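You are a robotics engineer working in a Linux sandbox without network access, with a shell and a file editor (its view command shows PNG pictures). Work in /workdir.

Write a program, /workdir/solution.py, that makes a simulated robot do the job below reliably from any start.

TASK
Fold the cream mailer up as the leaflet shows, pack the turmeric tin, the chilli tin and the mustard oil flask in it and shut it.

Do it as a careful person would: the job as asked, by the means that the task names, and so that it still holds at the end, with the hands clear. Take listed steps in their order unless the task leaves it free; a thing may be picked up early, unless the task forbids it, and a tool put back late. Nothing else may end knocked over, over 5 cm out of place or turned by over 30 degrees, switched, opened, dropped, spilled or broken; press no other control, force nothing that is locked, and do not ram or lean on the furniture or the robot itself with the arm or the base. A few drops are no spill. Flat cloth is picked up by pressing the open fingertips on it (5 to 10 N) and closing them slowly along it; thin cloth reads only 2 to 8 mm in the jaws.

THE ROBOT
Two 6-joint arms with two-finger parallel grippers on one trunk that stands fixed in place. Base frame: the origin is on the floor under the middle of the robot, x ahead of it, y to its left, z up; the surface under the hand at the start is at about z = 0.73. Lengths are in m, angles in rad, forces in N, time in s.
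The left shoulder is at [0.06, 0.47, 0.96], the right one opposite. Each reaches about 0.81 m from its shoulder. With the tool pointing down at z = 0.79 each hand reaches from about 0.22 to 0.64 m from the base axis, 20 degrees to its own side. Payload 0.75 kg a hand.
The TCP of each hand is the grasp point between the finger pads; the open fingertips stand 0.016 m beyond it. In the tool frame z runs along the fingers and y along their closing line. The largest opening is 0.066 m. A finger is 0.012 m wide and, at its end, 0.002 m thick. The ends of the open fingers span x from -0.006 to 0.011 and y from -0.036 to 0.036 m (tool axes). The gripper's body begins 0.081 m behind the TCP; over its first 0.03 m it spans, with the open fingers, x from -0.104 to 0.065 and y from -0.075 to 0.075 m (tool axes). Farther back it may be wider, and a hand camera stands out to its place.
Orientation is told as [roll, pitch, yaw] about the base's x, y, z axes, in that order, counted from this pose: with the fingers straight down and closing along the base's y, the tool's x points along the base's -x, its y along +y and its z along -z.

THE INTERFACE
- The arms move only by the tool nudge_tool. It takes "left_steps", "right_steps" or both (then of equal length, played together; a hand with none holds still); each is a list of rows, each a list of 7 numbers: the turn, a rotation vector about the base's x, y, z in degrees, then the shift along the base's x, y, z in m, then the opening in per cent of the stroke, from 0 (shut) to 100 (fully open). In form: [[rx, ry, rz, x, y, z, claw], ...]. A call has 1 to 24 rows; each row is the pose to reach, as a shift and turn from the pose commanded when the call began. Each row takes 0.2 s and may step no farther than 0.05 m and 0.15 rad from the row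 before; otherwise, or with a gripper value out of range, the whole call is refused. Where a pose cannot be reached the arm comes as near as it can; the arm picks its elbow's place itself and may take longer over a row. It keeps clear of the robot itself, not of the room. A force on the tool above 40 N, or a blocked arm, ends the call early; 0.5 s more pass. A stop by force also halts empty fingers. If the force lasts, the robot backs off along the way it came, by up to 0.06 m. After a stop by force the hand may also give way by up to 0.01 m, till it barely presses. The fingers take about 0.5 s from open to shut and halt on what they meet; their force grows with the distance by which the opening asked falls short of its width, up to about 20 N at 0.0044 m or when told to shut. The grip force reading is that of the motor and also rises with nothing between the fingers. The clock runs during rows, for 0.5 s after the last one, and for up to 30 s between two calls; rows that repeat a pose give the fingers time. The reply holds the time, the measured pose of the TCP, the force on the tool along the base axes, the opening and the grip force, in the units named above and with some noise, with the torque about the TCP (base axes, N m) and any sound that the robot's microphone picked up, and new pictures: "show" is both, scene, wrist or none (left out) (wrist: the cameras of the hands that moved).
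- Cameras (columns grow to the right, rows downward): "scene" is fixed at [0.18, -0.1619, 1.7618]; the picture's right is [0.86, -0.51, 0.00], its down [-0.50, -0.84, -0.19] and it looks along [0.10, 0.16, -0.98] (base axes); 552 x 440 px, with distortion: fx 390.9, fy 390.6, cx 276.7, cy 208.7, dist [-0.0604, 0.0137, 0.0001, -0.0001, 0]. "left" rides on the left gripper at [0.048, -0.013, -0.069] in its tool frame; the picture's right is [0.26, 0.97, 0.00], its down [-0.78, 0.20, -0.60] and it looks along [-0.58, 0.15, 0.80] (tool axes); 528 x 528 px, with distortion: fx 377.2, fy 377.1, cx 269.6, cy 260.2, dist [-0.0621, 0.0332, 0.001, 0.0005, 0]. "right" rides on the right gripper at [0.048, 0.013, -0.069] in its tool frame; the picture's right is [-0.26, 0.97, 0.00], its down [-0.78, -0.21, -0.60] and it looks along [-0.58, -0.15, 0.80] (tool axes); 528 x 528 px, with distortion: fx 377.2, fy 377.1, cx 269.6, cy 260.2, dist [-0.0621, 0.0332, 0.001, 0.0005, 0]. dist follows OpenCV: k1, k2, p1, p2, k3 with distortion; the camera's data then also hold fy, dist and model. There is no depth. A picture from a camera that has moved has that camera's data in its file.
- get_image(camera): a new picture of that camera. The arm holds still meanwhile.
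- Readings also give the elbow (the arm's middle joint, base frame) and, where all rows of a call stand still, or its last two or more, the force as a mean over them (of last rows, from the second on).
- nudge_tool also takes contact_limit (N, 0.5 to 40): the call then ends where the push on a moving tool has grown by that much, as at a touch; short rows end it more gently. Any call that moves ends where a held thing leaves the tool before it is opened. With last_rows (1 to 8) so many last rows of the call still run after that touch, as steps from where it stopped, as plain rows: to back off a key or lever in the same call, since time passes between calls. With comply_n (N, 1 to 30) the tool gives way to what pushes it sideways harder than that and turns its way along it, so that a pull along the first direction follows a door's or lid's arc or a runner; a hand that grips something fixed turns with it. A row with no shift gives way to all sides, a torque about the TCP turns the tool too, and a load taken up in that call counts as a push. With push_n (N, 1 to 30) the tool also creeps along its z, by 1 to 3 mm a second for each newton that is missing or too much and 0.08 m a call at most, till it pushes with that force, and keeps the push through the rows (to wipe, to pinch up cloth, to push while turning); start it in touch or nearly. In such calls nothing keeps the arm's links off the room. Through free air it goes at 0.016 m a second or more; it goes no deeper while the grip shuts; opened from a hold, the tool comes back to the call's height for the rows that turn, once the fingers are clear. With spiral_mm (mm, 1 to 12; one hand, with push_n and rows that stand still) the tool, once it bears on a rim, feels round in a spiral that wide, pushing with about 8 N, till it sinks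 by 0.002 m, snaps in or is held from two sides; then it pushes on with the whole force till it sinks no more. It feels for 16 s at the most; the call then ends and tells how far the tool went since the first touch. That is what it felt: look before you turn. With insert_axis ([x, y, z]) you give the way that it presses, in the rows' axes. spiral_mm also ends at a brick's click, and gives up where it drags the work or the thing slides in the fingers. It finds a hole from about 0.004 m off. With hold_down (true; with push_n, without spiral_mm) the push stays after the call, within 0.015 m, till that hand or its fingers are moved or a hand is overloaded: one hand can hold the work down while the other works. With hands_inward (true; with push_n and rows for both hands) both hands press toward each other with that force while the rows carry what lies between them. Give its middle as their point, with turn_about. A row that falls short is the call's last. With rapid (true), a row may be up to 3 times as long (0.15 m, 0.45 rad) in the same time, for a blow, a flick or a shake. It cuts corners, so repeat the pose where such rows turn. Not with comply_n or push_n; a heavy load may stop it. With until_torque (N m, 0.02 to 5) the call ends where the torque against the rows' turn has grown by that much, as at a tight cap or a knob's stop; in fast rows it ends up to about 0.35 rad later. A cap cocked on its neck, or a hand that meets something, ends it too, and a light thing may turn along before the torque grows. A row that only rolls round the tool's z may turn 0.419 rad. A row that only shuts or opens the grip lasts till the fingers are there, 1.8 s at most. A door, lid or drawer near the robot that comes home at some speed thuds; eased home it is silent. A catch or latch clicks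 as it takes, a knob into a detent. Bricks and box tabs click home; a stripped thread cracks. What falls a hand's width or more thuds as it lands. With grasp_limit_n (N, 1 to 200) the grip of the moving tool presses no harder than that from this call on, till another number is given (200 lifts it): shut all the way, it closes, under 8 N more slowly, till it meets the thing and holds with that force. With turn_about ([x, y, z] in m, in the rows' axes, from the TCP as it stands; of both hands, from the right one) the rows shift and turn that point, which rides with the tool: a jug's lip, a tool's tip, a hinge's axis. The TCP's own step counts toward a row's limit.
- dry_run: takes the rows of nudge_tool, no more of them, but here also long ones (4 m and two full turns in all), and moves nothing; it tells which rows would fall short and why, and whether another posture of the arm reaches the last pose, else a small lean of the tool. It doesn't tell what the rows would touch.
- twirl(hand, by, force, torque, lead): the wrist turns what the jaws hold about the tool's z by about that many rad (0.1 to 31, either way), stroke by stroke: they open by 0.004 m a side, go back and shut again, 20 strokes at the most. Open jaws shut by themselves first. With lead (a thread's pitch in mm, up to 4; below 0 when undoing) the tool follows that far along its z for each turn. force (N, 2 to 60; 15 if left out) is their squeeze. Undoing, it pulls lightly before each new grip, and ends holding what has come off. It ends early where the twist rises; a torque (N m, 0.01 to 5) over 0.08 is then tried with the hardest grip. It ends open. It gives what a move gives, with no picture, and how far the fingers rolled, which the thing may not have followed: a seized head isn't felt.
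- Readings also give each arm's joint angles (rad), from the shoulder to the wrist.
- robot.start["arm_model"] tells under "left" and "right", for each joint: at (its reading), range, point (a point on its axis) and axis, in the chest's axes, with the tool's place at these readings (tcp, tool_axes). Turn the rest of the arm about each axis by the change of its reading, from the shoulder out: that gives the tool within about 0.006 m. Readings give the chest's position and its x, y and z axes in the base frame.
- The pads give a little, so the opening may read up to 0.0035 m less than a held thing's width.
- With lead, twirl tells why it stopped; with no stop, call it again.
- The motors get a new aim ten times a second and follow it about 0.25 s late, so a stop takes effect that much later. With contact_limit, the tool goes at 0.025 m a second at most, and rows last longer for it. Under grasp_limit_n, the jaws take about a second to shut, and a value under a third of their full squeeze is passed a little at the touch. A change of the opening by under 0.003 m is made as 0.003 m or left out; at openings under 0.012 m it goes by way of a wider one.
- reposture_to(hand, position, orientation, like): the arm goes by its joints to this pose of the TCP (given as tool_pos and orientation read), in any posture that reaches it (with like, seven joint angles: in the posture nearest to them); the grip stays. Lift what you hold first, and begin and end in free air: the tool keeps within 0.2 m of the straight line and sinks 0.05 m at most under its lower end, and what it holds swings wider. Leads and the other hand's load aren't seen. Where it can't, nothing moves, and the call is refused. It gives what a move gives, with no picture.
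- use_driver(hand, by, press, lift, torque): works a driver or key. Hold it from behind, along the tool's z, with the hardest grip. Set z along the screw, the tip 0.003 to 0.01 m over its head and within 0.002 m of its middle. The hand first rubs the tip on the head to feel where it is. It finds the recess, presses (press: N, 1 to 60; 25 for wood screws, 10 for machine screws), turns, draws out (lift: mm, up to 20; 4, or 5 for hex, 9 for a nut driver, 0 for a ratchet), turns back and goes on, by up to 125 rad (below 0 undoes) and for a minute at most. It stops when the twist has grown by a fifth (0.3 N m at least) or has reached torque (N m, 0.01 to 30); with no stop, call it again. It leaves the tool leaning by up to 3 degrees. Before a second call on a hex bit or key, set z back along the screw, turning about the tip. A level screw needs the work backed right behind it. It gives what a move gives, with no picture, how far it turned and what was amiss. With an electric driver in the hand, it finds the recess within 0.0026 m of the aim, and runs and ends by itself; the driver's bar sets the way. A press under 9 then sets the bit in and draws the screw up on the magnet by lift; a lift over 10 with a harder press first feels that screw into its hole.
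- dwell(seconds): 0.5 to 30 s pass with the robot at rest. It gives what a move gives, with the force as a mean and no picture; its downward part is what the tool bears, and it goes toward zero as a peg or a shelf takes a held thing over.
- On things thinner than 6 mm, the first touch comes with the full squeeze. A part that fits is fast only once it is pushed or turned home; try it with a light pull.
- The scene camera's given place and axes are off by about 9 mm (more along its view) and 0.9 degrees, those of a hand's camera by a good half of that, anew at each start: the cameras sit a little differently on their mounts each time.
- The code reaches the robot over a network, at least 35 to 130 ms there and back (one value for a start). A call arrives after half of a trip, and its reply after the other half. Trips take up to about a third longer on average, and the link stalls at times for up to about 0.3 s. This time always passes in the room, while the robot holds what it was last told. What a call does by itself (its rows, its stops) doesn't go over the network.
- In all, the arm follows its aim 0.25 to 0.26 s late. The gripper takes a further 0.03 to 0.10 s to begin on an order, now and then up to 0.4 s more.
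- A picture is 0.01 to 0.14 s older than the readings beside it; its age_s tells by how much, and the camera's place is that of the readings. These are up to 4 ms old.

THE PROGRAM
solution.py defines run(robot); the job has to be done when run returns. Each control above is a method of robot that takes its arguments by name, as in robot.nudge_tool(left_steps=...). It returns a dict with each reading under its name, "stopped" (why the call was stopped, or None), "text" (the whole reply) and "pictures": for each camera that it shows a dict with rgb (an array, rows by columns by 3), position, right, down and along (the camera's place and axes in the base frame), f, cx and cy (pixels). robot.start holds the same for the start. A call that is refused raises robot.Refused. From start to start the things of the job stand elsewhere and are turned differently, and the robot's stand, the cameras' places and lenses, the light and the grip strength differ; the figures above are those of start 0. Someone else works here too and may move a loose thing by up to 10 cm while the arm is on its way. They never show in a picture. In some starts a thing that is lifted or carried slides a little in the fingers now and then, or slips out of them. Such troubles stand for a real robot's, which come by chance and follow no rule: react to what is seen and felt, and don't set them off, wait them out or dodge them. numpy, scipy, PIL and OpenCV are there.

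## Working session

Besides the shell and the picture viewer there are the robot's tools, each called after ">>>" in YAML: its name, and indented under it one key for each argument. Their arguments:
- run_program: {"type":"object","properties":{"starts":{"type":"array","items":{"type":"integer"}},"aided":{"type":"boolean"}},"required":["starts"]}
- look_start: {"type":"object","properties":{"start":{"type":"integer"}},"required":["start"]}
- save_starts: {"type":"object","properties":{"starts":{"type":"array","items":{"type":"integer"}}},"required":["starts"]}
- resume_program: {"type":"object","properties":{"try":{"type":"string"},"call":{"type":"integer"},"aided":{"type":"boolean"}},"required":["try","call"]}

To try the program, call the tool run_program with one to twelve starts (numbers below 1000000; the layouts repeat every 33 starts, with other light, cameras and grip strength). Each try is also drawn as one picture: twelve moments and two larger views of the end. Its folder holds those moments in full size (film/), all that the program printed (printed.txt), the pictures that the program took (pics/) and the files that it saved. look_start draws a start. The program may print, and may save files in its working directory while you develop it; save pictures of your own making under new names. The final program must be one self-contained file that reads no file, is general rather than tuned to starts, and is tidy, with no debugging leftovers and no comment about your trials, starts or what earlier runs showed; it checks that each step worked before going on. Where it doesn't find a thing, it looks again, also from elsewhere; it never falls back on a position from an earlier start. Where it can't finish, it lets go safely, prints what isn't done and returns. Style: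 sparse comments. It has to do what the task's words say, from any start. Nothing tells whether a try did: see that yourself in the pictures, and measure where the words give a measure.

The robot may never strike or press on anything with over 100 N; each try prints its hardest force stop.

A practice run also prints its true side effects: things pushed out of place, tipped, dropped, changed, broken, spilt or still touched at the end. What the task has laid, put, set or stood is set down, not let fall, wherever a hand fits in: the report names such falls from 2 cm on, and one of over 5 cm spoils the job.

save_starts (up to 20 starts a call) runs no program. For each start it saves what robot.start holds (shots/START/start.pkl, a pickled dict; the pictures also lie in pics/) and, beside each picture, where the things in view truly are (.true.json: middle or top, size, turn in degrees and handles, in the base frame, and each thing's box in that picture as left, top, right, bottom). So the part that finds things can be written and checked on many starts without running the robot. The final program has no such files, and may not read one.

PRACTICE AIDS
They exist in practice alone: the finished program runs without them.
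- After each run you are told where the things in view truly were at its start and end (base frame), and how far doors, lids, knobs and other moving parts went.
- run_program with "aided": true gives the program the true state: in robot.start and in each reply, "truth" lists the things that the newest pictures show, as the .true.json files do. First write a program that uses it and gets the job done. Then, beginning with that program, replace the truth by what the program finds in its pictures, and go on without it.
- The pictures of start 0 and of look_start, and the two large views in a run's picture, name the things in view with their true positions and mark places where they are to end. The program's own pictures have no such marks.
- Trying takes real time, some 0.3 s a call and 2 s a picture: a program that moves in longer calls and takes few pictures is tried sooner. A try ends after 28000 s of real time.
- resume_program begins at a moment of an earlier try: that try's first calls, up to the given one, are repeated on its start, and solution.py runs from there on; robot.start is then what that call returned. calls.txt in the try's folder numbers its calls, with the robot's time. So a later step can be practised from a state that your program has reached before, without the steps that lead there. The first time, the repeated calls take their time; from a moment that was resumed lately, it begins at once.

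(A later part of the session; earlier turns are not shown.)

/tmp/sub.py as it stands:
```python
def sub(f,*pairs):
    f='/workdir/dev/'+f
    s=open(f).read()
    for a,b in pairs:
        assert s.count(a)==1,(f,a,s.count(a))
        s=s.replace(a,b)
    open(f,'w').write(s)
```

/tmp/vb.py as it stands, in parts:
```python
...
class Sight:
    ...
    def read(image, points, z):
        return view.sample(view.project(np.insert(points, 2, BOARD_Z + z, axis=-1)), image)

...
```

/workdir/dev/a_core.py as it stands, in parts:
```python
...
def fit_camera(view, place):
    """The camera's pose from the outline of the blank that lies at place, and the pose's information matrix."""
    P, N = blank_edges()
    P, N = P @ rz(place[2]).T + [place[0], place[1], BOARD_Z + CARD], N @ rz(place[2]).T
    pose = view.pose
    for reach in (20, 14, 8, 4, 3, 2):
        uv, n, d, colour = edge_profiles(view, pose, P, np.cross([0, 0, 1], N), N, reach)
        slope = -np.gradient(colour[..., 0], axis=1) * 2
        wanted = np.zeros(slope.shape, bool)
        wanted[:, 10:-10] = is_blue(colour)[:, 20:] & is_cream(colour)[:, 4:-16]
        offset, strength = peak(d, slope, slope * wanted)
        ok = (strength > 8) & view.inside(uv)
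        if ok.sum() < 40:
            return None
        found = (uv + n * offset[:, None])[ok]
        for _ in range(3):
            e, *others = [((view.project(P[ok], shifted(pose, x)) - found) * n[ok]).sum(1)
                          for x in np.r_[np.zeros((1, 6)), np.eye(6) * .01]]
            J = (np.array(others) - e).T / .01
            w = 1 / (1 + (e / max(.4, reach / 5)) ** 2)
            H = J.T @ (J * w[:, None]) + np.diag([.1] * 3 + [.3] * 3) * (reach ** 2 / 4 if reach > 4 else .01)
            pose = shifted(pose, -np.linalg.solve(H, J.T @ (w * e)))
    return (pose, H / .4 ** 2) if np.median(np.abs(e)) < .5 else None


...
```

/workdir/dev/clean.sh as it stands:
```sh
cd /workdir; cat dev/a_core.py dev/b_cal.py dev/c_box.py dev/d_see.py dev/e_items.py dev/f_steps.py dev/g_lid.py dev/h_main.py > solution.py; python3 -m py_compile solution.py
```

```bash
cd /workdir; cat dev/e_items.py dev/h_main.py
```

```text
# ---------------------------------------------------------------- seeing the tins and the flask

Item = namedtuple('Item', 'name hand width height slot roll')
TURMERIC = Item('turmeric tin', 'left', 41, 26, 50, 12)
CHILLI = Item('chilli tin', 'left', 41, 26, -53, -14)
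FLASK = Item('mustard oil flask', 'right', 34, 21, 0, 0)
ITEMS = TURMERIC, CHILLI, FLASK
Spot = namedtuple('Spot', 'centre yaw')


def label_edge(item, yaw):
    """Pairs of points round the item's white label: one on its coloured rim, and one on the label."""
    if item is FLASK:
        rows = np.array([(x, 11 * s, 0, s) for s in (1, -1) for x in np.linspace(-17, 17, 9)]
                        + [(20.2 * s, y, s, 0) for s in (1, -1) for y in np.linspace(-8, 8, 5)])
        points, out = rows[:, :2], rows[:, 2:]
    else:
        out = np.array([(cos(a), sin(a)) for a in range(0, 360, 12)])
        points = 17.7 * out
    return np.stack([points + 1.7 * out, points - 2.2 * out]) @ rz(yaw)[:2, :2].T


def rough_places(view, item, z, tint, bounds):
    """The few places (x, y, yaw) that look most like the item's label."""
    xs, ys = (np.arange(*b, 2.) for b in bounds)
    top, yaws, scores = view.from_above(xs, ys, BOARD_Z + z, tint), range(0, 180, 15 if item is FLASK else 180), []
    for yaw in yaws:
        rim, label = (np.histogram2d(*points.T, [np.arange(-27, 28, 2)] * 2)[0] for points in label_edge(item, yaw))
        scores.append(cv2.filter2D(np.minimum(top, .3), -1, rim) - cv2.filter2D(np.abs(top), -1, label))
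    best = np.max(scores, axis=0)
    for _ in range(8):
        j, i = cv2.minMaxLoc(best)[3]
        yield xs[i], ys[j], yaws[np.argmax([score[i, j] for score in scores])]
        cv2.circle(best, (j, i), 6, -100, -1)


def find_items(view, bounds):
    """Where the items lie that a view shows within the bounds (x, y). Only ratios count, so that shadows do no harm."""
    r, g, b = view.soft.transpose(2, 0, 1)
    red, yellow, green, pale = (r - g) / (r + 15), (g - b) / (r + 15), (g - np.maximum(r, b)) / (g + 15), np.log(b + 15)

    def read(image, points, z):
        return view.sample(view.project(np.insert(points, 2, BOARD_Z + z, axis=-1)), image)

    found = {}
    for item, height_error in itertools.product(ITEMS, (0, -4, 4) if view.hand else (0,)):
        if item in found:
            continue
        tint = red - np.abs(yellow) if item is CHILLI else 1.5 * yellow - red.clip(0)
        z, best = item.height + height_error, 0
        for place in rough_places(view, item, z, tint, bounds):
            turns = range(-12, 13, 2) if item is FLASK else [0]
            tries = np.array(list(itertools.product(turns, range(-4, 5), range(-4, 5))))[:, [1, 2, 0]] + place
            rim, label = np.repeat(np.stack([label_edge(item, place[2] + a) for a in turns], 1), 81, 1) + tries[:, None, :2]
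            contrast = np.minimum((read(tint, rim, z) - read(tint, label, z).clip(0)) / .06,
                                  (read(pale, label, z) - read(pale, rim, z)) / .15)
            scores = (contrast.clip(0) / (1 + np.abs(contrast))).mean(1)
            weights = np.exp(40 * (scores - scores.max()))
            *centre, yaw = weights @ tries / weights.sum()
            inside = centre + label_edge(item, yaw)[1] * vec(.2, .45, .7)[:, None, None]
            sure = (contrast[scores.argmax()] / .7).clip(0, 1).mean() > .84 and np.percentile(read(red, inside, z), 85) < .3
            if item is FLASK:
                way = vec(cos(yaw), sin(yaw))
                cap = (read(green, centre + np.arange(29, 38)[:, None] * [[way], [-way]], 15).mean(1) * [1, -1]).sum()
                centre, yaw, sure = centre + 7 * way * np.sign(cap), yaw + 180 * (cap < 0), sure and abs(cap) > .04
            if sure and scores.max() > best:
                found[item], best = Spot(vec(*centre), yaw), scores.max()
    return found


# ---------------------------------------------------------------- the job

Step = namedtuple('Step', 'name action hoped')
TRIES = 5


class Job(Packer):
    """Looks at the mailer, does the first step that is still open, and looks again."""

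    def __init__(self, bot, box, board, leaflet):
        super().__init__(bot, box)
        self.board, self.leaflet, self.home = board, leaflet, vec(WORK[0], box.place[1], 0)
        self.bounds = (180, box.place[0] + 290), (box.place[1] - 520, box.place[1] + 520)
        self.spots, self.packed, self.clicked, self.tries = {}, {}, set(), Counter()

    def note_items(self, views):
        for view in views:
            for item, spot in find_items(view, self.bounds).items():
                self.spots[item] = spot
                self.packed[item] = (np.abs(self.box.local('left', vec(*spot.centre, 0))[:2]) < [34, 72]).all()

    def survey(self, hoped):
        if self.box.folds['tuck'] > 20:
            hoped = {'tuck': self.box.folds['tuck'], **hoped}
        for _ in range(3):
            self.rest()
            views, before = [self.bot.look(camera) for camera in (*HANDS, 'scene')], self.box.place
            share = fit_box(views, self.board, self.box, hoped)
            if share > .8 and np.linalg.norm((self.box.place - before) * [1, 1, 3]) < 25:
                break
        else:
            raise Trouble('the mailer is not seen clearly')
        for hand in HANDS:
            wall = dict.fromkeys((f'{hand} {part}' for part in ('outer', 'top', 'inner', 'front ear', 'back ear')), 89.7)
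            wall.update(front=88.5, back=89)
            outer, rolled = self.box.side_folds(hand)
            if outer > 77 and rolled > 155 and (hand in self.clicked or self.tries[f'roll the {hand} side'] >= 3):
                self.box.folds.update(wall)
                self.box.locked.update(wall)
        self.note_items(views[::-1])

    def search(self, item):
        """Look for the item from one place after another."""
        bot = self.bot
        for hand in (item.hand, OTHER[item.hand]):
            for x, y, tilt in ((110, 280, 25), (0, 340, 15), (200, 180, 40), (60, 420, 25), (-30, 180, 10)):
                if item in self.spots:
                    return
                side = SIDE[hand]
                pose = looking_at(bot.arms[hand], self.box.point(x, y * side, 0), lean(0, tilt, 180), 320)
                if bot.arms[hand].solve(pose.p, pose.R) is not None:
                    self.go(settle=1, **{hand: pose})
                    self.note_items([bot.look('scene'), bot.look(hand)])
            self.rest()
        if item not in self.spots:
            raise Trouble(f'the {item.name} was not found')

    def room(self):
        return Room(self.box, self.spots, min(self.leaflet, self.bounds[0][1]))

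    def fetch(self, item):
        self.search(item)
        if self.packed[item]:
            return
        spot = self.spots.pop(item)
        if self.plan(item, spot, self.room())[0] > 0:
            self.pack(item, spot, self.room())
        else:
            # Behind the tray, the lid is in the hand's way.
            self.move_tray(WORK - [0, 105 * SIDE[item.hand], 0])
            self.survey({})
            self.search(item)
            self.set_aside(item)

    def margin(self, item, spot):
        """How far the item lies from where the mailer will be folded and packed."""
        y = self.home[1]
        low, high = vec(WORK[0] - 55, min(y - 213, WORK[1] - 160)), vec(WORK[0] + 95, max(y + 213, WORK[1] + 160))
        balls = item_balls(item, spot)
        return (np.linalg.norm(balls[:, :2] - np.clip(balls[:, :2], low, high), axis=1) - balls[:, 3]).min()

    def set_aside(self, item):
        spot, side = self.spots.pop(item), SIDE[item.hand]
        room = self.room()

        def merit(target):
            apart = room.clearance(item_balls(item, target))
            return min(self.margin(item, target), 35) + min(apart, 60) - np.linalg.norm(target.centre - spot.centre) / 20

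        targets = [Spot(vec(x, self.home[1] + y * side), 20 * side) for x in range(360, 461, 25) for y in range(260, 341, 20)]
        target, (_, grasp) = max(targets, key=merit), self.take(item, spot, room)
        self.set_down(item, target.centre, target.yaw, grasp.tilt, 45)

    def roll(self, hand):
        self.roll_side(hand)
        if 'click' in self.bot.heard:
            self.clicked.add(hand)

    def astray(self, target, slack):
        off = self.box.place - target
        return np.linalg.norm(off * [1, 1, 4]) > slack or off[0] < -11

    def forming_step(self):
        box, folds = self.box, self.box.folds
        loose = [hand for hand in ('right', 'left') if f'{hand} outer' not in box.locked]
        eared = max(folds[f'{hand} {wall} ear'] for hand in HANDS for wall in ('front', 'back')) > 45
        if not loose:
            return None
        # Where the leaflet leaves the flat blank too little room, it is turned so that a hand gets at its front edge.
        depth = self.leaflet - BLANK[:, 0].max() - 3
        cramped = depth < WORK[0] - 7
        flat = vec(min(WORK[0], depth - 6 * cramped), self.home[1], 0)
        if folds['front'] < 8:
            for item in ITEMS:
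                if item not in self.spots:
                    return Step(f'find the {item.name}', lambda: self.search(item), {})
                if self.margin(item, self.spots[item]) < 0:
                    return Step(f'set the {item.name} aside', lambda: self.set_aside(item), {})
            target = flat + [0, 0, -25 * cramped]
            if box.place[0] < target[0] - 7 or self.astray(target, 40 if cramped else 80):
                return Step('shift the blank', lambda: self.shift_blank(target), {})
        if folds['front'] < 78 and folds['back'] < 15:
            return Step('fold the front wall', self.fold_front, {'front': 87})
        target, slack = (self.home, 30) if folds['back'] > 15 else (flat, 30 if cramped else 80)
        if self.astray(target, slack):
            return Step('move the mailer back', lambda: self.move_tray(target), {})
        if folds['back'] < 74 and not eared:
            return Step('fold the back wall', lambda: self.fold_back('right'), {'back': 85})
        for hand in loose:
            walls = [wall for wall in ('front', 'back') if folds[f'{hand} {wall} ear'] < 68]
            if walls and folds[f'{hand} outer'] < 15:
                return Step(f'fold the {hand} ears', lambda: self.fold_ears(hand, walls), {f'{hand} {wall} ear': 90 for wall in walls})
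        for hand in loose[::-1]:
            out, up = box.side_edge(hand)
            if out > 60 and up < 60:
                return Step(f'raise the {hand} side', lambda: self.raise_side(hand), {f'{hand} outer': 27, f'{hand} top': 38})
        hand = loose[0]
        return Step(f'roll the {hand} side', lambda: self.roll(hand), {f'{hand} {part}': 90 for part in ('outer', 'top', 'inner')})

    def closing_step(self):
        folds = self.box.folds
        if folds['lid'] < 14 or not self.tries['shut the lid']:
            if self.astray(WORK, 24):
                return Step('move the tray', lambda: self.move_tray(WORK), {})
            for item in ITEMS:
                if not self.packed.get(item):
                    return Step(f'pack the {item.name}', lambda: self.fetch(item), {})
            if folds['tuck'] < 68 and folds['right wing'] < 45:
                return Step('fold the tuck flap', lambda: self.fold_tuck('right'), {'tuck': 80})
            for hand in ('right', 'left'):
                if folds[f'{hand} wing'] < 83:
                    return Step(f'fold the {hand} wing', lambda: self.fold_wing(hand), {f'{hand} wing': 93})
        elif folds['lid'] > 85:
            return None
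        return Step('shut the lid', lambda: self.shut('left'), {'lid': 90, 'tuck': 89})

    def attempt(self, step):
        self.tries[step.name] += 1
        if self.tries[step.name] > TRIES:
            raise Trouble(f'could not {step.name}')
        self.effort = .85 + .15 * self.tries[step.name]
        try:
            step.action()
        except Trouble as trouble:
            print(f'{step.name}: {trouble}')
            self.bot.withdraw()
        self.survey(step.hoped)

    def work(self):
        while step := self.forming_step() or self.closing_step():
            self.attempt(step)


def undone(job):
    formed = job and all(f'{hand} outer' in job.box.locked for hand in HANDS)
    packing = [f'pack the {item.name}' for item in ITEMS if not (job and job.packed.get(item))]
    return ['fold the mailer up'] * (not formed) + packing + ['shut the mailer']


def run(robot):
    bot, job = Robot(robot), None
    try:
        place, views = calibrate(bot)
        job = Job(bot, Box(place), find_board(views[-1], place), find_leaflet(views[-1], place))
        job.note_items(views)
        job.survey({})
        job.work()
        print('The mailer is folded, packed and shut.')
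    except (Trouble, ValueError, cv2.error) as trouble:
        bot.withdraw()
        print(f'Not done: {", ".join(undone(job))} ({trouble}).')
```

```bash
cd /workdir; cat dev/f_steps.py dev/g_lid.py
```

```text
# ---------------------------------------------------------------- folding

UP = vec(0, 0, 1)
WORK = vec(340, -20, 0)
REST = (0, 170, 198), (7, -60, 90)
Rim = namedtuple('Rim', 'hinge way radius slant finger lift')


class Folder:
    def __init__(self, bot, box):
        self.bot, self.box, self.pose = bot, box, box.pose
        self.effort = 1

    def go(self, speed=150, settle=0, **paths):
        """Swing each hand to the first pose of its path, and go on straight through the others."""
        paths = {h: p if isinstance(p, list) else [p] for h, p in paths.items()}
        self.bot.move(speed, settle, **{h: self.bot.swing(h, p[0]) + p[1:] for h, p in paths.items()})

    def tip(self, hand):
        """Where the fingertips have got to, in the mailer's frame."""
        arm = self.bot.arms[hand]
        p, R = arm.pose()
        return self.box.local(hand, p + R @ tip_point(arm.gap, arm.finger))

    def rest(self):
        square = Box((np.clip(self.box.place[0], 300, 410), np.clip(self.box.place[1], -140, 100), 0))
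        poses = {h: square.pose(h, *REST, STROKE) for h in HANDS}
        self.go(settle=1, **poses)
        for h in HANDS:
            if not self.bot.arms[h].anchored:
                self.bot.anchor(h, poses[h])

    def holder(self, hand, x, y, slant, press):
        """Poses of the shut fingertips over, and on, the place where they hold the blank down."""
        def held(above=0, brace=(0, 0, 0)):
            pose = self.pose(hand, (x, y, 2 + above), slant, push=(0, 0, 0) if above else vec(*brace) - press * UP)
            return self.about(pose, (x, y * SIDE[hand], 0), UP, np.clip(self.box.place[2], -5, 5) - self.box.place[2])
        return held

    def on_rim(self, hand, rim, fold, lip=0, out=0, push=0, down=0, lift=0):
        """An open finger's inner face against a flap's free edge, its tip lip below that edge."""
        along, across = rim.way * cos(fold) + UP * sin(fold), UP * cos(fold) - rim.way * sin(fold)
        return self.pose(hand, rim.hinge + along * rim.radius + rim.way * out - UP * lip, rim.slant, STROKE, rim.finger,
                         lift * across - push * along - down * UP)

    def bite(self, hand, rim, held, push, lip, top, rest=0):
        """Raise a flap from the angle at which it rests, by friction on its edge."""
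        bot, other, push = self.bot, OTHER[hand], push * self.effort
        least = 60 * lip / rim.radius
        start, down = ((rest, lip), 0) if rest > least + 2 else ((0, 0), 3)

        def edge(*args, **more):
            return self.on_rim(hand, rim, *args, **more)

        def braced(force):
            return held(0, .7 * force * rim.way * [1, -1, 1])

        bot.move(80, **{hand: [edge(start[0], -6, 7), edge(*start, 6, down=down)], other: held()})
        ramp = np.linspace(0, push, 2 + int(push / 3))
        bot.move(30, 1, **{hand: [edge(*start, push=f, down=down) for f in ramp], other: [braced(f) for f in ramp]})
        folds = np.linspace(max(least, start[0]), top, 2 + int(top / 14))
        easing = push * np.clip((62 - folds) / 25, 0, 1)
        bot.move(60 + rim.radius / 2, **{hand: [edge(a, lip - 1, push=f, lift=rim.lift) for a, f in zip(folds, easing)],
                                         other: [braced(f) for f in easing]})

    def let_go(self, hand, rim, held, fold):
        """Draw the finger off the raised edge, and round it down to the board."""
        path = [self.on_rim(hand, rim, a, 0, 13, lift=rim.lift) for a in np.linspace(fold - 3, 8, 3)]
        self.bot.move(130, **{hand: path, OTHER[hand]: held()})

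    def shift_blank(self, target):
        """Slide the flat blank under two fingertips."""
        held = {h: self.holder(h, 15, 112, (0, -30, 90), 8) for h in HANDS}
        self.go(**{h: [held[h](60), held[h](12)] for h in HANDS})
        self.bot.move(60, 1, **{h: held[h]() for h in HANDS})
        x, y = 7 * unit((target - self.box.place)[:2])
        self.box.place = target.copy()
        self.bot.move(30, 2, **{h: held[h](0, (x, y * SIDE[h], 0)) for h in HANDS})
        self.bot.move(100, **{h: [held[h](10), held[h](80)] for h in HANDS})

    def front_hand(self):
        """A turned mailer is taken on the side that is farther from the robot."""
        return 'left' if self.box.place[2] < -12 else 'right'

    def fold_front(self):
        """Raise the front wall by its edge and fold it well over."""
        hand = self.front_hand()
        bot, other, aside = self.bot, OTHER[hand], 35 if self.box.place[2] < -12 else 0
        rim = Rim(vec(-51, 20 + aside, 0), vec(-1, 0, 0), 52.1, (2, 0, 90), 1, 3)
        held = self.holder(other, 25, 30 - aside, (0, -36, 90), 20)

        def face(fold, gap, push=0):
            across = vec(sin(fold), 0, cos(fold))
            return self.pose(hand, vec(-51 - 42 * cos(fold), 42 + aside, 1 + 42 * sin(fold)) - across, rim.slant, gap, 1, push * across)

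        rest = min(self.box.folds['front'], 75)
        self.go(**{hand: self.on_rim(hand, rim, rest, -45, 7), other: [held(60), held(12)]})
        if rest < 8:
            self.bite(hand, rim, held, 9, 0, 33)
            self.let_go(hand, rim, held, 33)
        self.bite(hand, rim, held, 6.5 if rest < 30 else 2, 8, 75, rest)
        arc = (92, 50), (110, 40), (125, 30), (138, 30), (148, 30)
        bot.move(70, **{hand: [face(a, gap, 4) for a, gap in arc], other: [held(0, (-3.5 * sin(a), 0, -3)) for a, _ in arc]})
        bot.wait(10)
        bot.move(100, **{hand: [face(a, 30) for a in (125, 100, 75)] + [self.pose(hand, (-66, 42 + aside, 85), rim.slant, 30, 1)],
                         other: [held()] * 3 + [held(40)]})

    def about(self, pose, hinge, axis, angle):
        o, R = self.box.point(*hinge), turn(rz(self.box.place[2]) @ axis * angle)
        return pose._replace(p=o + R @ (pose.p - o), R=R @ pose.R)

    def on_flap(self, hand):
        return self.holder(hand, -12, 154, (0, -31, 90), 18)

    def crease_back(self, hand):
        """Crease the back wall by tilting the base up by the front wall. Laid flat again, the base keeps the lid raised."""
        bot, other = self.bot, OTHER[hand]
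        off_stand = np.clip(.6 * (WORK[0] - 3 - self.box.place[0]), 0, 18)
        front, wide = self.box.folds['front'] + off_stand, 30 + off_stand
        on_wall, on_flap = self.holder(other, 86, 78, (-11, -30, 55), 12), self.on_flap(other)

        def grip(gap, back=0):
            tip = vec(-51 - 30 * cos(front), 48 + back, 31 + back)
            return self.about(self.pose(hand, tip, (0, -36, 90), gap), (tip[0], 0, 31), vec(0, 1, 0), front - 90)

        def tilted(angle):
            return self.about(grip(0), (51, 0, 1), vec(0, 1, 0), angle)

        self.go(**{hand: [grip(wide, 60), grip(wide, 25), grip(wide)]})
        bot.move(40, 1, **{hand: grip(0)})
        if self.box.place[0] > WORK[0] + 4:
            self.box.place = vec(WORK[0] + 4, self.box.place[1], 0)
            bot.move(60, 1, **{hand: grip(0)})
        self.go(**{other: [on_wall(70), on_wall(10), on_wall()]})
        bot.move(130, **{hand: [tilted(a) for a in np.linspace(0, 60, 5)[1:]]})
        bot.wait(3)
        bot.move(150, **{hand: [tilted(a) for a in (45, 30, 15, 0, 0, 0)],
                         other: [on_wall(), on_wall(20), on_wall(60), on_flap(65), on_flap(8), on_flap()]})
        bot.move(150, **{hand: [grip(wide), grip(wide), grip(wide, 60)]})

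    def fold_back(self, hand):
        """Take the raised lid by its wing, get behind it and fold the back wall well over."""
        bot, other = self.bot, OTHER[hand]
        on_flap = self.on_flap(other)

        def behind(fold, r, y, back, push=0):
            across = vec(-sin(fold), 0, cos(fold))
            return self.pose(hand, vec(51 + r * cos(fold), y, 1 + r * sin(fold)) - 2 * across, (-back, -22, 90), push=push * across)

        if self.box.folds['back'] < 15:
            self.crease_back(hand)
        else:
            self.go(**{other: [on_flap(80), on_flap(30), on_flap()]})
        side = (-19, -34, 105)
        self.go(**{hand: [self.pose(hand, (60, 165, 95), (-10, -30, 100)), self.pose(hand, (186, 150, 70), side),
                          self.pose(hand, (185, 91, 20), side)]})
        bot.move(100, **{hand: [self.pose(hand, tip, (-20, lean, spin)) for *tip, lean, spin in (
            (178, 97, 35, -32, 105), (160, 100, 68, -28, 105), (134, 100, 93, -26, 105), (103, 98, 110, -24, 100),
            (67, 95, 119, -22, 95))]})
        arc = [(94, 128, 90, 20), (101, 128, 50, 20), (108, 122, 0, 18), (118, 100, -35, 18), (128, 62, -45, 18), (136, 45, -45, 14)]
        bot.move(130, **{hand: [behind(*a) for a in arc]})
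        bot.move(50, **{hand: behind(147, 42, -45, 10, 4)})
        bot.wait(10)
        bot.move(150, **{hand: [behind(*a) for a in arc[:2:-1]] + [behind(85, 130, 20, 22), behind(83, 215, 40, 15)]})
        bot.move(150, **{hand: self.pose(hand, (30, 140, 225), (0, -25, 90)), other: on_flap(60)})

    def on_base(self, hand):
        return self.holder(hand, -28, 41, (0, -14, 90), 11)

    def hold_base(self, hand):
        held = self.on_base(hand)
        return [held(110), held(50), held(10), held()]

    def fold_ear(self, hand, wall):
        """Push an ear round its crease and squeeze it against its wall, from where it springs back to square."""
        if wall == 'back':
            way, pitch, spin, z, clear, wall_x = 1, 0, -90, 32, vec(0, 55, 45), 54
            arc = (61, 121, 64, 48), (32, 114, 64, 48), (21, 91, 64, 51), (26, 74, 64, 57), (32, 66, 58, 59), (46, 66, 9, 59)
        else:
            way, pitch, spin, z, clear, wall_x = -1, 3, 90, 27, vec(0, 10, 50), 52.5
            arc = (61, 120, 30, 12), (38, 118, 40, 12), (21, 97, 52, 12), (21, 76, 52, 12), (26, 62, 46, 12), (38.5, 58, 14, 12)

        def behind(x, y, gap, tilt, away=0):
            return self.pose(hand, vec(way * x, y, z) + away * clear, (pitch, -tilt, spin), gap, -1)

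        start, end = (arc[0][0] + 17, *arc[0][1:]), (22, 108, 40, arc[0][3])
        return ([behind(*start, 1), behind(*start)], [behind(*a) for a in arc],
                [behind(x, y, wall_x - x, tilt) for x, y, _, tilt in arc[:1:-1]] + [behind(*end), behind(*end, 1)])

    def fold_ears(self, hand, walls):
        bot, other = self.bot, OTHER[hand]
        holding = {other: self.hold_base(other)}
        for wall in walls:
            to, on, off = self.fold_ear(hand, wall)
            turning = [self.pose(hand, (10, 170, 130), (0, -25, -90), 64)] if wall == 'back' else []
            self.go(170, **{hand: turning + to}, **holding)
            holding = {}
            bot.move(90, **{hand: on})
            bot.wait(2)
            bot.move(120, **{hand: off})
        self.go(200, **{hand: self.pose(hand, (0, 170, 140), (0, -25, -90 if wall == 'back' else 90), STROKE),
                        other: self.on_base(other)(110)})

    def raise_side(self, hand):
        bot, other = self.bot, OTHER[hand]
        out, up = self.box.side_edge(hand)
        rest = np.arctan2(up, out) / D
        rim = Rim(vec(-24, 91, 0), vec(0, 1, 0), np.hypot(out, up), (0, -2, -180), -1, 1)
        held = self.on_base(other)
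        self.go(200, **{hand: [self.on_rim(hand, rim, rest, lip, 7) for lip in (up - 110, -40)], other: self.hold_base(other)})
        if rest < 5:
            self.bite(hand, rim, held, 5, 6, 28)
            self.let_go(hand, rim, held, 28)
        self.bite(hand, rim, held, 2.5, 11, 74, rest)

        def outer(y, z, gap):
            return self.pose(hand, (-24, y, z), rim.slant, gap, -1)

        def on_crease(fold):
            return outer(92.5 + 52 * cos(fold), 52 * sin(fold) - 1, 4)

        bot.move(90, **{hand: [outer(121, 72, 22), outer(119, 47, 17)]})
        bot.move(40, 1, **{hand: on_crease(65)})
        bot.move(70, **{hand: [on_crease(a) for a in (45, 25, 8)]})
        bot.move(110, **{hand: [on_crease(25), on_crease(42), outer(152, 60, 30), outer(160, 110, 40)]})
        bot.move(150, **{hand: outer(190, 150, STROKE), other: held(110)})

    def roll_side(self, hand):
        bot, other = self.bot, OTHER[hand]

        def inner(y, z, gap=STROKE, lean=-8, push=0):
            return self.pose(hand, (-22, y, z), (-2, lean, -180), gap, 1, (0, 0, -push))

        bot.heard = ''
        self.go(200, **{hand: [inner(186, 115), inner(184, 55)], other: self.hold_base(other)})
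        bot.move(110, **{hand: [inner(145, 60), inner(110, 72), inner(90, 78)]})
        bot.move(80, **{hand: [inner(72, 76), inner(56, 66), inner(47, 54, 60), inner(46, 40, 49, -7, 2)]})
        bot.move(60, **{hand: [inner(52, 25, 41, -4, 3), inner(61, 14, 32, -2, 3)]})
        bot.move(40, 1, **{hand: inner(68, 8, 25, 0, 2)})
        bot.move(30, 2, **{hand: inner(88.5, 8, 0, 0)})
        for push in (18, 24, 27, 30, 30, 30):
            if 'click' not in bot.heard:
                bot.move(30, 4, **{hand: inner(88.5, 7, 0, 0, push)})
        bot.move(60, **{hand: [inner(88.5, 8, 0, 0), inner(76, 9, 25, 0), inner(76, 9, 25, 0)]})
        bot.move(150, **{hand: inner(76, 110, 25, 0), other: self.on_base(other)(110)})


# ---------------------------------------------------------------- packing and shutting

LID = vec(52, 0, 53)
ACROSS = vec(0, 1, 0)
HOVER = 80


def hand_balls(hand, pose):
    """Balls (x, y, z, radius) that fill the hand; the first two are the fingertips."""
    balls = [(3.5, f * (pose.gap / 2 + y), z, r) for y, z, r in ((1, 12, 5), (4, -3, 10), (8, -22, 16), (12, -48, 23)) for f in (1, -1)]
    balls += [(0, y, -82, 27) for y in (-52, -20, 20, 52)] + [(46, -13 * SIDE[hand], -78, 22), (-85, 0, -112, 30), (-50, 0, -118, 22)]
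    balls = np.array(balls + [(0, 0, z, 40) for z in (-125, -165, -205)])
    return np.c_[pose.p + balls[:, :3] @ pose.R.T, balls[:, 3]]


def item_balls(item, spot):
    ends = (-15, 15) if item is FLASK else (0,)
    return np.array([(*(spot.centre + along * vec(cos(spot.yaw), sin(spot.yaw))), BOARD_Z + 10, 22) for along in ends])


class Room:
    """What a hand has to keep clear of: the mailer, the other items, the robot's stand and the leaflet."""

    def __init__(self, box, spots, back):
        shape = Shape(box)
        middles = (shape.corners.min(1) + shape.corners.max(1))[EDGE_PANEL] / 2
        card = np.r_[shape.points[::2], (shape.points + middles)[::3] / 2]
        self.balls = np.vstack([np.c_[card, np.ones(len(card))], *(item_balls(*found) for found in spots.items())])
        self.back = back

    def clearance(self, balls):
        x, z, r = balls[:, 0], balls[:, 2], balls[:, 3]
        apart = np.linalg.norm(balls[:, None, :3] - self.balls[:, :3], axis=2) - self.balls[:, 3]
        stand = np.hypot(np.maximum(x - 180, 0), np.maximum(z - 830, 0))
        leaflet = (self.back - x) * sin(61) + (z - BOARD_Z) * cos(61)
        return (np.minimum(apart.min(1), np.minimum(stand, leaflet)) - r).min()


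Grasp = namedtuple('Grasp', 'azimuth tilt via lift')


class Packer(Folder):
    def over(self, point, azimuth, tilt, gap, above=0):
        return at(vec(*point[:2], BOARD_Z + 10 + above), lean(azimuth, tilt, azimuth + 180), gap)

    def route(self, item, spot, grasp, gap, above):
        """Poses from over the item to beside the mailer, while the hand turns square to that."""
        side = SIDE[item.hand]
        points = np.array([spot.centre, *(self.box.point(x, y * side, 0)[:2] for x, y in (*grasp.via, (-15, 225)))])
        reached = np.cumsum(np.r_[0, np.linalg.norm(np.diff(points, axis=0), axis=1) + 1])
        count = 2 + int(max(reached[-1] / 30, abs(grasp.azimuth) / 15))
        return [self.over([np.interp(u * reached[-1], reached, p) for p in points.T], grasp.azimuth * (1 - u) + self.box.place[2] * u,
                          grasp.tilt * (1 - u) + np.clip(grasp.tilt, 12, 16) * u, gap, above) for u in np.linspace(0, 1, count)]

    def plan(self, item, spot, room):
        """The grasp and route that leave most room with little turn and lean of the hand, and their merit."""
        hand, side, arm = item.hand, SIDE[item.hand], self.bot.arms[item.hand]

        def room_for(poses):
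            if any(arm.solve(p.p + 6 * unit(p.p - shoulder(hand)), p.R) is None for p in poses):
                return -1000
            return min(room.clearance(hand_balls(hand, p)) for p in poses)

        bearing = np.arctan2(*(spot.centre - shoulder(hand)[:2])[::-1]) / D
        turns = (side * (spot.yaw - bearing)) % 180 + vec(0, 180) if item is FLASK else np.arange(15, 200, 15)
        options = []
        for azimuth, tilt in itertools.product(bearing + side * turns, (12, 18, 24, 30, 38, 4, -4, -12)):
            free = room_for([self.over(spot.centre, azimuth, tilt, STROKE, above) for above in (0, 30, HOVER)])
            options.append((min(free, 14) - abs(tilt - 12) / 3 - abs(azimuth) / 40, azimuth, tilt))
        x = self.box.local(hand, vec(*spot.centre, 0))[0]
        plans = []
        for merit, azimuth, tilt in sorted(options)[-5:]:
            for via, lift in itertools.product(((), ((x, 260),), ((x, 300), (0, 300))), (35, 70)):
                grasp = Grasp(azimuth, tilt, via, lift)
                free = min(room_for(self.route(item, spot, grasp, STROKE, HOVER)), room_for(self.route(item, spot, grasp, item.width, lift)))
                plans.append((merit + min(free, 20) - len(via) - lift / 20, grasp))
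        return max(plans, key=lambda p: p[0])

    def slot(self, item, tilt, gap, above=0, push=0):
        low = 2 + 10 + item.width / 2 * abs(sin(item.roll))
        pose = self.pose(item.hand, (1.6 * (tilt - 12), item.slot, low + above), (tilt, 0, -180), gap, push=(0, 0, -push))
        return self.about(pose, (0, item.slot * SIDE[item.hand], low + above), vec(1, 0, 0), item.roll * SIDE[item.hand])

    def holds(self, item):
        return abs(self.bot.arms[item.hand].gap - item.width + 1.5) < 4

    def take(self, item, spot, room):
        """Go down on the item, looking at it on the way, and shut the fingers on it."""
        bot, hand = self.bot, item.hand
        merit, grasp = self.plan(item, spot, room)
        if merit < -25:
            raise Trouble(f'there is no room to take the {item.name}')
        self.go(**{hand: self.route(item, spot, grasp, STROKE, HOVER)[::-1]})
        for above in (HOVER, 35):
            bot.move(80, 1, **{hand: self.over(spot.centre, grasp.azimuth, grasp.tilt, STROKE, above)})
            seen = find_items(bot.look(hand), np.c_[spot.centre - 150, spot.centre + 150]).get(item)
            turned = 0 if seen is None else (seen.yaw - spot.yaw + 90) % 180 - 90
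            if seen is None or np.linalg.norm(seen.centre - spot.centre) > 15 or abs(turned) > 12:
                bot.move(120, **{hand: self.route(item, spot, grasp, STROKE, HOVER)})
                raise Trouble(f'the {item.name} is not where it was')
            spot, grasp = seen, grasp._replace(azimuth=grasp.azimuth + turned)
        bot.move(50, 1, **{hand: [self.over(spot.centre, grasp.azimuth, grasp.tilt, STROKE, above) for above in (30, 0)]})
        bot.move(50, 2, **{hand: self.over(spot.centre, grasp.azimuth, grasp.tilt, 0)})
        if not self.holds(item):
            bot.move(50, 1, **{hand: self.over(spot.centre, grasp.azimuth, grasp.tilt, STROKE)})
            bot.move(120, **{hand: self.route(item, spot, grasp, STROKE, HOVER)})
            raise Trouble(f'the {item.name} is not in the fingers')
        return spot, grasp

    def set_down(self, item, centre, azimuth, tilt, height):
        """Raise the held item to that height over the board, carry it to a place and set it down there."""
        bot, hand = self.bot, item.hand

        def there(gap, above=0):
            return self.over(centre, azimuth, tilt, gap, above)

        now = bot.aimed(hand)
        bot.move(70, holding=True, **{hand: Pose(now.p + UP * max(there(0, height).p[2] - now.p[2], 0), now.R, 0)})
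        bot.move(90, holding=True, **{hand: bot.swing(hand, there(0, height))})
        bot.move(50, 2, holding=True, **{hand: [there(0, 8), there(0)._replace(push=-3 * UP)]})
        bot.move(40, 2, **{hand: there(STROKE)})
        bot.move(100, **{hand: there(STROKE, HOVER)})

    def pack(self, item, spot, room):
        bot, hand = self.bot, item.hand
        spot, grasp = self.take(item, spot, room)
        tilt = np.clip(grasp.tilt, 12, 16)
        beside = self.pose(hand, (-15, 160, 76), (tilt, 0, -180))
        try:
            bot.move(90, holding=True, **{hand: self.route(item, spot, grasp, 0, grasp.lift) + [beside, self.slot(item, tilt, 0, 62)]})
            bot.move(50, 2, holding=True, **{hand: [self.slot(item, tilt, 0, 10), self.slot(item, tilt, 0, 0, 3)]})
        except Trouble:
            if self.holds(item):
                self.set_down(item, spot.centre, grasp.azimuth, grasp.tilt, 66)
            raise
        gap = item.width + 5
        bot.move(40, 2, **{hand: self.slot(item, tilt, gap)})
        bot.move(100, **{hand: [self.slot(item, tilt, gap, 90), self.pose(hand, (-25, 190, 150), (tilt, -10, -180), gap)]})

    def hold_side(self, hand, y, **others):
        """Press both open fingertips on the top of a side wall. Returns the way off it."""
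        def on_wall(above=0, out=0, push=0):
            return self.pose(hand, (-23, y + out, 55 + above), (0, -50, 90), 38, push=(0, 0, -push))

        self.go(**{hand: on_wall(70, 30)}, **others)
        for _ in range(3):
            self.bot.move(100, 1, **{hand: on_wall(10)})
            self.bot.move(60, 1, **{hand: [on_wall(), on_wall(push=15)]})
            if self.tip(hand)[2] > 46:
                return [on_wall(3), on_wall(14, 10), on_wall(70, 30)]
            self.bot.move(60, **{hand: on_wall(20)})
            y -= 4
        raise Trouble('the side wall is not under the fingers')

    def on_front(self, hand, gap, above=0, push=0):
        """Astride the front wall; the open hand stands forward, clear of the tuck flap."""
        return self.pose(hand, (-51.4 - max(gap / 2 - 6, 0), 10 + .3 * above, 24 + above), (0, -17, 90), gap, push=(0, 0, -push))

    def hold_front(self, hand, wide, push):
        self.go(**{hand: [self.on_front(hand, wide, above) for above in (110, 45, 0)]})
        self.bot.move(50, 1, **{hand: [self.on_front(hand, gap) for gap in (12, 0, 0)] + [self.on_front(hand, 0, push=push)]})
        if self.tip(hand)[2] > 38 or self.bot.arms[hand].gap > 9:
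            raise Trouble('the front wall is not between the fingers')

    def leave_front(self, hand, wide):
        self.bot.move(60, **{hand: [self.on_front(hand, gap) for gap in (0, 14, 14, wide)]})
        self.bot.move(150, **{hand: self.on_front(hand, wide, 110)})

    def move_tray(self, target):
        """Slide the mailer by its front wall."""
        hand, wide = self.front_hand(), STROKE if self.box.folds['tuck'] > 20 else 24
        self.hold_front(hand, wide, 0)
        self.box.place = target.copy()
        self.bot.move(50, 2, **{hand: self.on_front(hand, 0)})
        self.leave_front(hand, wide)

    def with_lid(self, pose):
        """A pose that is meant for the upright lid, carried along with the lid if that leans."""
        lid = self.box.folds['lid']
        return self.about(pose, LID, ACROSS, -lid) if lid > 6 else pose

    def fold_tuck(self, hand):
        """Pinch the tuck flap from the side and roll it over."""
        bot, other = self.bot, OTHER[hand]

        def grip(fold, gap, back=0):
            pose = self.pose(hand, LID + (0, 52 + back, 118 + .58 * back), (0, -60, 90), gap)
            return self.with_lid(self.about(pose, LID + 100 * UP, ACROSS, -fold))

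        rest = max(self.box.folds['tuck'], 0)
        off = self.hold_side(other, 78, **{hand: [grip(0, 40, 90), grip(rest, 40, 70)]})
        bot.move(100, **{hand: grip(rest, 40)})
        bot.move(40, 1, **{hand: grip(rest, 0)})
        bot.move(100, **{hand: [grip(a, 0) for a in np.linspace(rest, 138, 10)[1:]]})
        bot.wait(6)
        bot.move(120, **{hand: [grip(a, 0) for a in (115, 95, 80)] + [grip(80, 30)] * 2 + [grip(80, 30, 70)]})
        self.go(200, **{hand: [grip(40, 30, 90), grip(0, 30, 90)], other: off})

    def fold_wing(self, hand):
        bot, other = self.bot, OTHER[hand]

        def behind(x, y, gap, push=(0, 0), away=0):
            return self.with_lid(self.pose(hand, vec(x, y, 95) + away * vec(0, 55, 35), (0, -59, -90), gap, -1, (*push, 0)))

        arc = ((62, 113, 64), (33, 112, 64, (-2, -1)), (17, 99, 64, (-1.5, -2.5)), (17, 81, 64, (0, -3)), (23, 68, 64, (0, -2)),
               (33, 61, 58), (46, 61, 9))
        self.hold_front(other, STROKE, 10)
        self.go(200, **{hand: [behind(75, 113, 64, away=1), behind(75, 113, 64)]})
        bot.move(60, **{hand: [behind(*a) for a in arc]})
        bot.wait(2)
        bot.move(120, **{hand: [behind(x, y, 55 - x) for x, y in ((33, 61), (27, 69), (22, 86))]
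                         + [behind(22, 103, 40), behind(22, 103, 40, away=1)]})
        self.leave_front(other, STROKE)

    def on_lid(self, hand, fold, r, tilt=0, gap=STROKE, above=0, press=0):
        """The rear fingertip on the lid, r from its crease, with the push that bends the lid that far."""
        spring = 0 if above else np.clip((fold - self.box.folds['lid']) / 15, 0, 1.5)
        tip = LID + ry(-fold) @ vec(1 + above, -25, r)
        return self.pose(hand, tip, (tilt, -18, -90), gap, 1, ry(-fold) @ vec(-spring - press, 0, 0))

    def astride(self, hand, fold, tuck, down):
        """One fingertip on the lid and the other so far down the tuck flap, which they hold at its angle."""
        line = ry(-fold) @ (vec(1, 0, 71) - vec(0, 0, 100) - ry(-tuck) @ vec(1, 0, down))
        return self.on_lid(hand, fold, 71, np.arctan2(line[2], line[0]) / D, np.linalg.norm(line))

    def shut(self, hand):
        """Lower the lid, and keep the tuck flap bent in until its edge is well behind the front wall."""
        bot, other = self.bot, OTHER[hand]
        rest = np.clip(self.box.folds['tuck'], 55, 85)
        low = np.interp(rest, (60, 76), (56, 52))
        arc = [(a, 84) for a in np.linspace(np.clip(self.box.folds['lid'], 0, low - 4), low - 3, 6)]
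        start = self.on_lid(hand, *arc[0], above=7)
        off = self.hold_side(other, 85.5, **{hand: [start._replace(p=start.p + 96 * UP), start]})
        bot.move(50, 1, **{hand: [self.on_lid(hand, *a) for a in (*arc, (low, 71))]})
        bot.move(40, 1, **{hand: [self.astride(hand, low, tuck, 29) for tuck in (rest + 4, 102)]})
        bot.move(80, **{other: off})
        bot.move(40, 1, **{hand: [self.astride(hand, low, tuck, 29) for tuck in (116, 130)]})
        bot.move(40, 1, **{hand: [self.astride(hand, *a) for a in ((63, 130, 29), (71, 125, 25), (77, 118, 19))]})
        bot.move(60, **{hand: self.on_lid(hand, 81, 71)})
        bot.move(40, 3, **{hand: [self.on_lid(hand, 90, 71, press=press) for press in (1, 10)]})
        bot.move(80, **{hand: [self.on_lid(hand, 90, 71, above=above) for above in (1, 90)]})
```

>>> save_starts:
  starts: [330,332,333,335,340,344,352,356,357,358,360,362,1001,1006,1009,1012,1015,1017,1020,1023]

```text
shots/330: start.pkl, pics/000_scene.true.json, pics/000_right.true.json, pics/000_left.true.json
shots/332: start.pkl, pics/000_scene.true.json, pics/000_right.true.json, pics/000_left.true.json
shots/333: start.pkl, pics/000_scene.true.json, pics/000_right.true.json, pics/000_left.true.json
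shots/335: start.pkl, pics/000_scene.true.json, pics/000_right.true.json, pics/000_left.true.json
shots/340: start.pkl, pics/000_scene.true.json, pics/000_right.true.json, pics/000_left.true.json
shots/344: start.pkl, pics/000_scene.true.json, pics/000_right.true.json, pics/000_left.true.json
shots/352: start.pkl, pics/000_scene.true.json, pics/000_right.true.json, pics/000_left.true.json
shots/356: start.pkl, pics/000_scene.true.json, pics/000_right.true.json, pics/000_left.true.json
shots/357: start.pkl, pics/000_scene.true.json, pics/000_right.true.json, pics/000_left.true.json
shots/358: start.pkl, pics/000_scene.true.json, pics/000_right.true.json, pics/000_left.true.json
shots/360: start.pkl, pics/000_scene.true.json, pics/000_right.true.json, pics/000_left.true.json
shots/362: start.pkl, pics/000_scene.true.json, pics/000_right.true.json, pics/000_left.true.json
shots/1001: start.pkl, pics/000_scene.true.json, pics/000_right.true.json, pics/000_left.true.json
shots/1006: start.pkl, pics/000_scene.true.json, pics/000_right.true.json, pics/000_left.true.json
shots/1009: start.pkl, pics/000_scene.true.json, pics/000_right.true.json, pics/000_left.true.json
shots/1012: start.pkl, pics/000_scene.true.json, pics/000_right.true.json, pics/000_left.true.json
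shots/1015: start.pkl, pics/000_scene.true.json, pics/000_right.true.json, pics/000_left.true.json
shots/1017: start.pkl, pics/000_scene.true.json, pics/000_right.true.json, pics/000_left.true.json
shots/1020: start.pkl, pics/000_scene.true.json, pics/000_right.true.json, pics/000_left.true.json
shots/1023: start.pkl, pics/000_scene.true.json, pics/000_right.true.json, pics/000_left.true.json
```

>>> save_starts:
  starts: [1026,1029,1031,1034,1981,1984,1987,1989,1992,1993,1995,1997,1998,2000,2001,4952,4955,4960,4964,4972]

```text
shots/1026: start.pkl, pics/000_scene.true.json, pics/000_right.true.json, pics/000_left.true.json
shots/1029: start.pkl, pics/000_scene.true.json, pics/000_right.true.json, pics/000_left.true.json
shots/1031: start.pkl, pics/000_scene.true.json, pics/000_right.true.json, pics/000_left.true.json
shots/1034: start.pkl, pics/000_scene.true.json, pics/000_right.true.json, pics/000_left.true.json
shots/1981: start.pkl, pics/000_scene.true.json, pics/000_right.true.json, pics/000_left.true.json
shots/1984: start.pkl, pics/000_scene.true.json, pics/000_right.true.json, pics/000_left.true.json
shots/1987: start.pkl, pics/000_scene.true.json, pics/000_right.true.json, pics/000_left.true.json
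shots/1989: start.pkl, pics/000_scene.true.json, pics/000_right.true.json, pics/000_left.true.json
shots/1992: start.pkl, pics/000_scene.true.json, pics/000_right.true.json, pics/000_left.true.json
shots/1993: start.pkl, pics/000_scene.true.json, pics/000_right.true.json, pics/000_left.true.json
shots/1995: start.pkl, pics/000_scene.true.json, pics/000_right.true.json, pics/000_left.true.json
shots/1997: start.pkl, pics/000_scene.true.json, pics/000_right.true.json, pics/000_left.true.json
shots/1998: start.pkl, pics/000_scene.true.json, pics/000_right.true.json, pics/000_left.true.json
shots/2000: start.pkl, pics/000_scene.true.json, pics/000_right.true.json, pics/000_left.true.json
shots/2001: start.pkl, pics/000_scene.true.json, pics/000_right.true.json, pics/000_left.true.json
shots/4952: start.pkl, pics/000_scene.true.json, pics/000_right.true.json, pics/000_left.true.json
shots/4955: start.pkl, pics/000_scene.true.json, pics/000_right.true.json, pics/000_left.true.json
shots/4960: start.pkl, pics/000_scene.true.json, pics/000_right.true.json, pics/000_left.true.json
shots/4964: start.pkl, pics/000_scene.true.json, pics/000_right.true.json, pics/000_left.true.json
shots/4972: start.pkl, pics/000_scene.true.json, pics/000_right.true.json, pics/000_left.true.json
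```

>>> save_starts:
  starts: [4974,4976,4979,4981,4982]

```text
shots/4974: start.pkl, pics/000_scene.true.json, pics/000_right.true.json, pics/000_left.true.json
shots/4976: start.pkl, pics/000_scene.true.json, pics/000_right.true.json, pics/000_left.true.json
shots/4979: start.pkl, pics/000_scene.true.json, pics/000_right.true.json, pics/000_left.true.json
shots/4981: start.pkl, pics/000_scene.true.json, pics/000_right.true.json, pics/000_left.true.json
shots/4982: start.pkl, pics/000_scene.true.json, pics/000_right.true.json, pics/000_left.true.json
```

```bash
cd /workdir; cat /tmp/sub.py; cat dev/clean.sh; python3 - <<'E'
import os; os.chdir('/workdir')
exec(open('/tmp/sub.py').read())
sub('a_core.py',("    for reach in (20, 14, 8, 4, 3, 2):\n        uv, n, d, colour","    for reach in (20, 20, 14, 14, 8, 8, 4, 3, 2):\n        uv, n, d, colour"))
E
sh dev/clean.sh; sed -i "s#^ds=.*#ds=[d for d in sorted(glob.glob('/workdir/runs/07[467]_*')+glob.glob('/workdir/runs/08[45]_*')) if not d.endswith('077_start2001')]#" /tmp/calall.py; time python3 /tmp/calall.py
```

```text
def sub(f,*pairs):
    f='/workdir/dev/'+f
    s=open(f).read()
    for a,b in pairs:
        assert s.count(a)==1,(f,a,s.count(a))
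        s=s.replace(a,b)
    open(f,'w').write(s)
cd /workdir; cat dev/a_core.py dev/b_cal.py dev/c_box.py dev/d_see.py dev/e_items.py dev/f_steps.py dev/g_lid.py dev/h_main.py > solution.py; python3 -m py_compile solution.py
s/074_start330 n=7,7 max 2.0 @1 2nd 1.9 err [-3.  2.]
s/074_start332 n=7,7 max 1.7 @4 2nd 1.7 err [ 1. -1.]
s/074_start333 n=7,7 max 2.9 @2 2nd 1.8 err [ 0. -4.]
s/074_start335 n=7,7 max 2.9 @4 2nd 2.4 err [-0. -6.]
s/074_start340 n=7,7 max 2.0 @4 2nd 1.6 err [-2.  1.]
s/074_start344 n=8,7 max 2.2 @14 2nd 1.9 err [-4. -3.]
s/074_start352 n=7,7 max 2.8 @4 2nd 2.1 err [0. 1.]
s/074_start356 n=7,7 max 1.6 @5 2nd 1.5 err [ 1. -0.]
s/074_start357 n=7,7 max 2.4 @4 2nd 2.0 err [5. 2.]
s/074_start358 n=7,7 max 2.4 @4 2nd 1.7 err [3. 1.]
s/074_start360 n=7,7 max 2.1 @4 2nd 1.5 err [-4.  1.]
s/074_start362 n=7,7 max 2.1 @12 2nd 1.8 err [ 0. -3.]
/076_start1001 n=7,7 max 2.7 @11 2nd 2.5 err [-5.  1.]
/076_start1006 n=7,7 max 1.8 @4 2nd 1.6 err [6. 3.]
/076_start1009 n=7,7 max 2.1 @11 2nd 1.7 err [-5. -4.]
/076_start1012 n=7,7 max 2.8 @4 2nd 2.0 err [1. 1.]
/076_start1015 n=7,7 max 2.5 @1 2nd 2.3 err [ 0. -1.]
/076_start1017 n=7,7 max 1.9 @12 2nd 1.8 err [4. 0.]
/076_start1020 n=7,7 max 2.0 @12 2nd 1.9 err [-4.  1.]
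/076_start1023 n=7,7 max 2.5 @4 2nd 2.3 err [-2.  1.]
/076_start1026 n=7,7 max 2.7 @4 2nd 2.1 err [-0. -3.]
/076_start1029 n=7,7 max 2.1 @4 2nd 1.5 err [ 2. -0.]
/076_start1031 n=7,7 max 3.6 @8 2nd 1.9 err [ 1. -1.]
/076_start1034 n=7,7 max 2.3 @12 2nd 2.2 err [-4.  2.]
/077_start1981 n=7,7 max 6.8 @9 2nd 2.1 err [3. 2.]
/077_start1984 n=7,7 max 2.1 @11 2nd 1.9 err [5. 1.]
/077_start1987 n=7,7 max 1.4 @4 2nd 1.2 err [ 1. -1.]
/077_start1989 n=7,7 max 2.3 @4 2nd 1.9 err [-2.  1.]
/077_start1992 n=7,7 max 2.3 @4 2nd 1.9 err [2. 1.]
/077_start1993 n=7,7 max 1.5 @4 2nd 1.5 err [ 2. -1.]
/077_start1995 n=7,7 max 2.0 @5 2nd 1.8 err [8. 3.]
/077_start1997 n=7,7 max 2.0 @4 2nd 2.0 err [-4. -2.]
/077_start1998 n=7,7 max 2.3 @4 2nd 2.2 err [-3. -1.]
/077_start2000 n=7,7 max 2.0 @6 2nd 1.8 err [1. 1.]
/084_start2001 n=7,7 max 2.6 @4 2nd 2.0 err [-2. -1.]
/084_start3003 n=7,7 max 1.4 @4 2nd 1.4 err [-2.  2.]
/084_start3013 n=7,7 max 2.5 @4 2nd 1.8 err [-1.  1.]
/084_start3042 n=7,7 max 1.7 @11 2nd 1.5 err [ 2. -0.]
/084_start3053 n=7,7 max 2.0 @4 2nd 1.9 err [-4. -4.]
/084_start3055 n=7,7 max 2.0 @10 2nd 1.8 err [-6. -2.]
/084_start3083 n=8,7 max 1.9 @4 2nd 1.5 err [-4. -2.]
/084_start3112 n=7,7 max 2.3 @4 2nd 2.0 err [-1.  0.]
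/085_start4952 n=8,7 max 1.6 @3 2nd 1.4 err [-0. -0.]
/085_start4955 n=7,7 max 2.7 @4 2nd 1.5 err [ 0. -3.]
/085_start4960 n=7,7 max 1.8 @4 2nd 1.6 err [-2.  2.]
/085_start4964 n=8,7 max 1.8 @5 2nd 1.6 err [-5. -3.]
/085_start4972 n=7,7 max 2.2 @4 2nd 1.9 err [1. 1.]
/085_start4973 n=7,7 max 9.0 @2 2nd 3.4 err [ 8. -0.]
/085_start4974 n=7,7 max 2.3 @4 2nd 1.6 err [-4. -2.]
/085_start4976 n=7,7 max 1.6 @4 2nd 1.6 err [2. 1.]
/085_start4978 n=7,7 max 2.2 @4 2nd 1.7 err [ 1. -1.]
/085_start4979 n=7,7 max 2.1 @9 2nd 1.7 err [8. 4.]
/085_start4981 n=7,7 max 2.1 @12 2nd 1.9 err [-4. -1.]
/085_start4982 n=7,7 max 1.7 @4 2nd 1.7 err [ 1. -3.]
real	0m40.316s
user	1m16.470s
sys	0m1.134s
```

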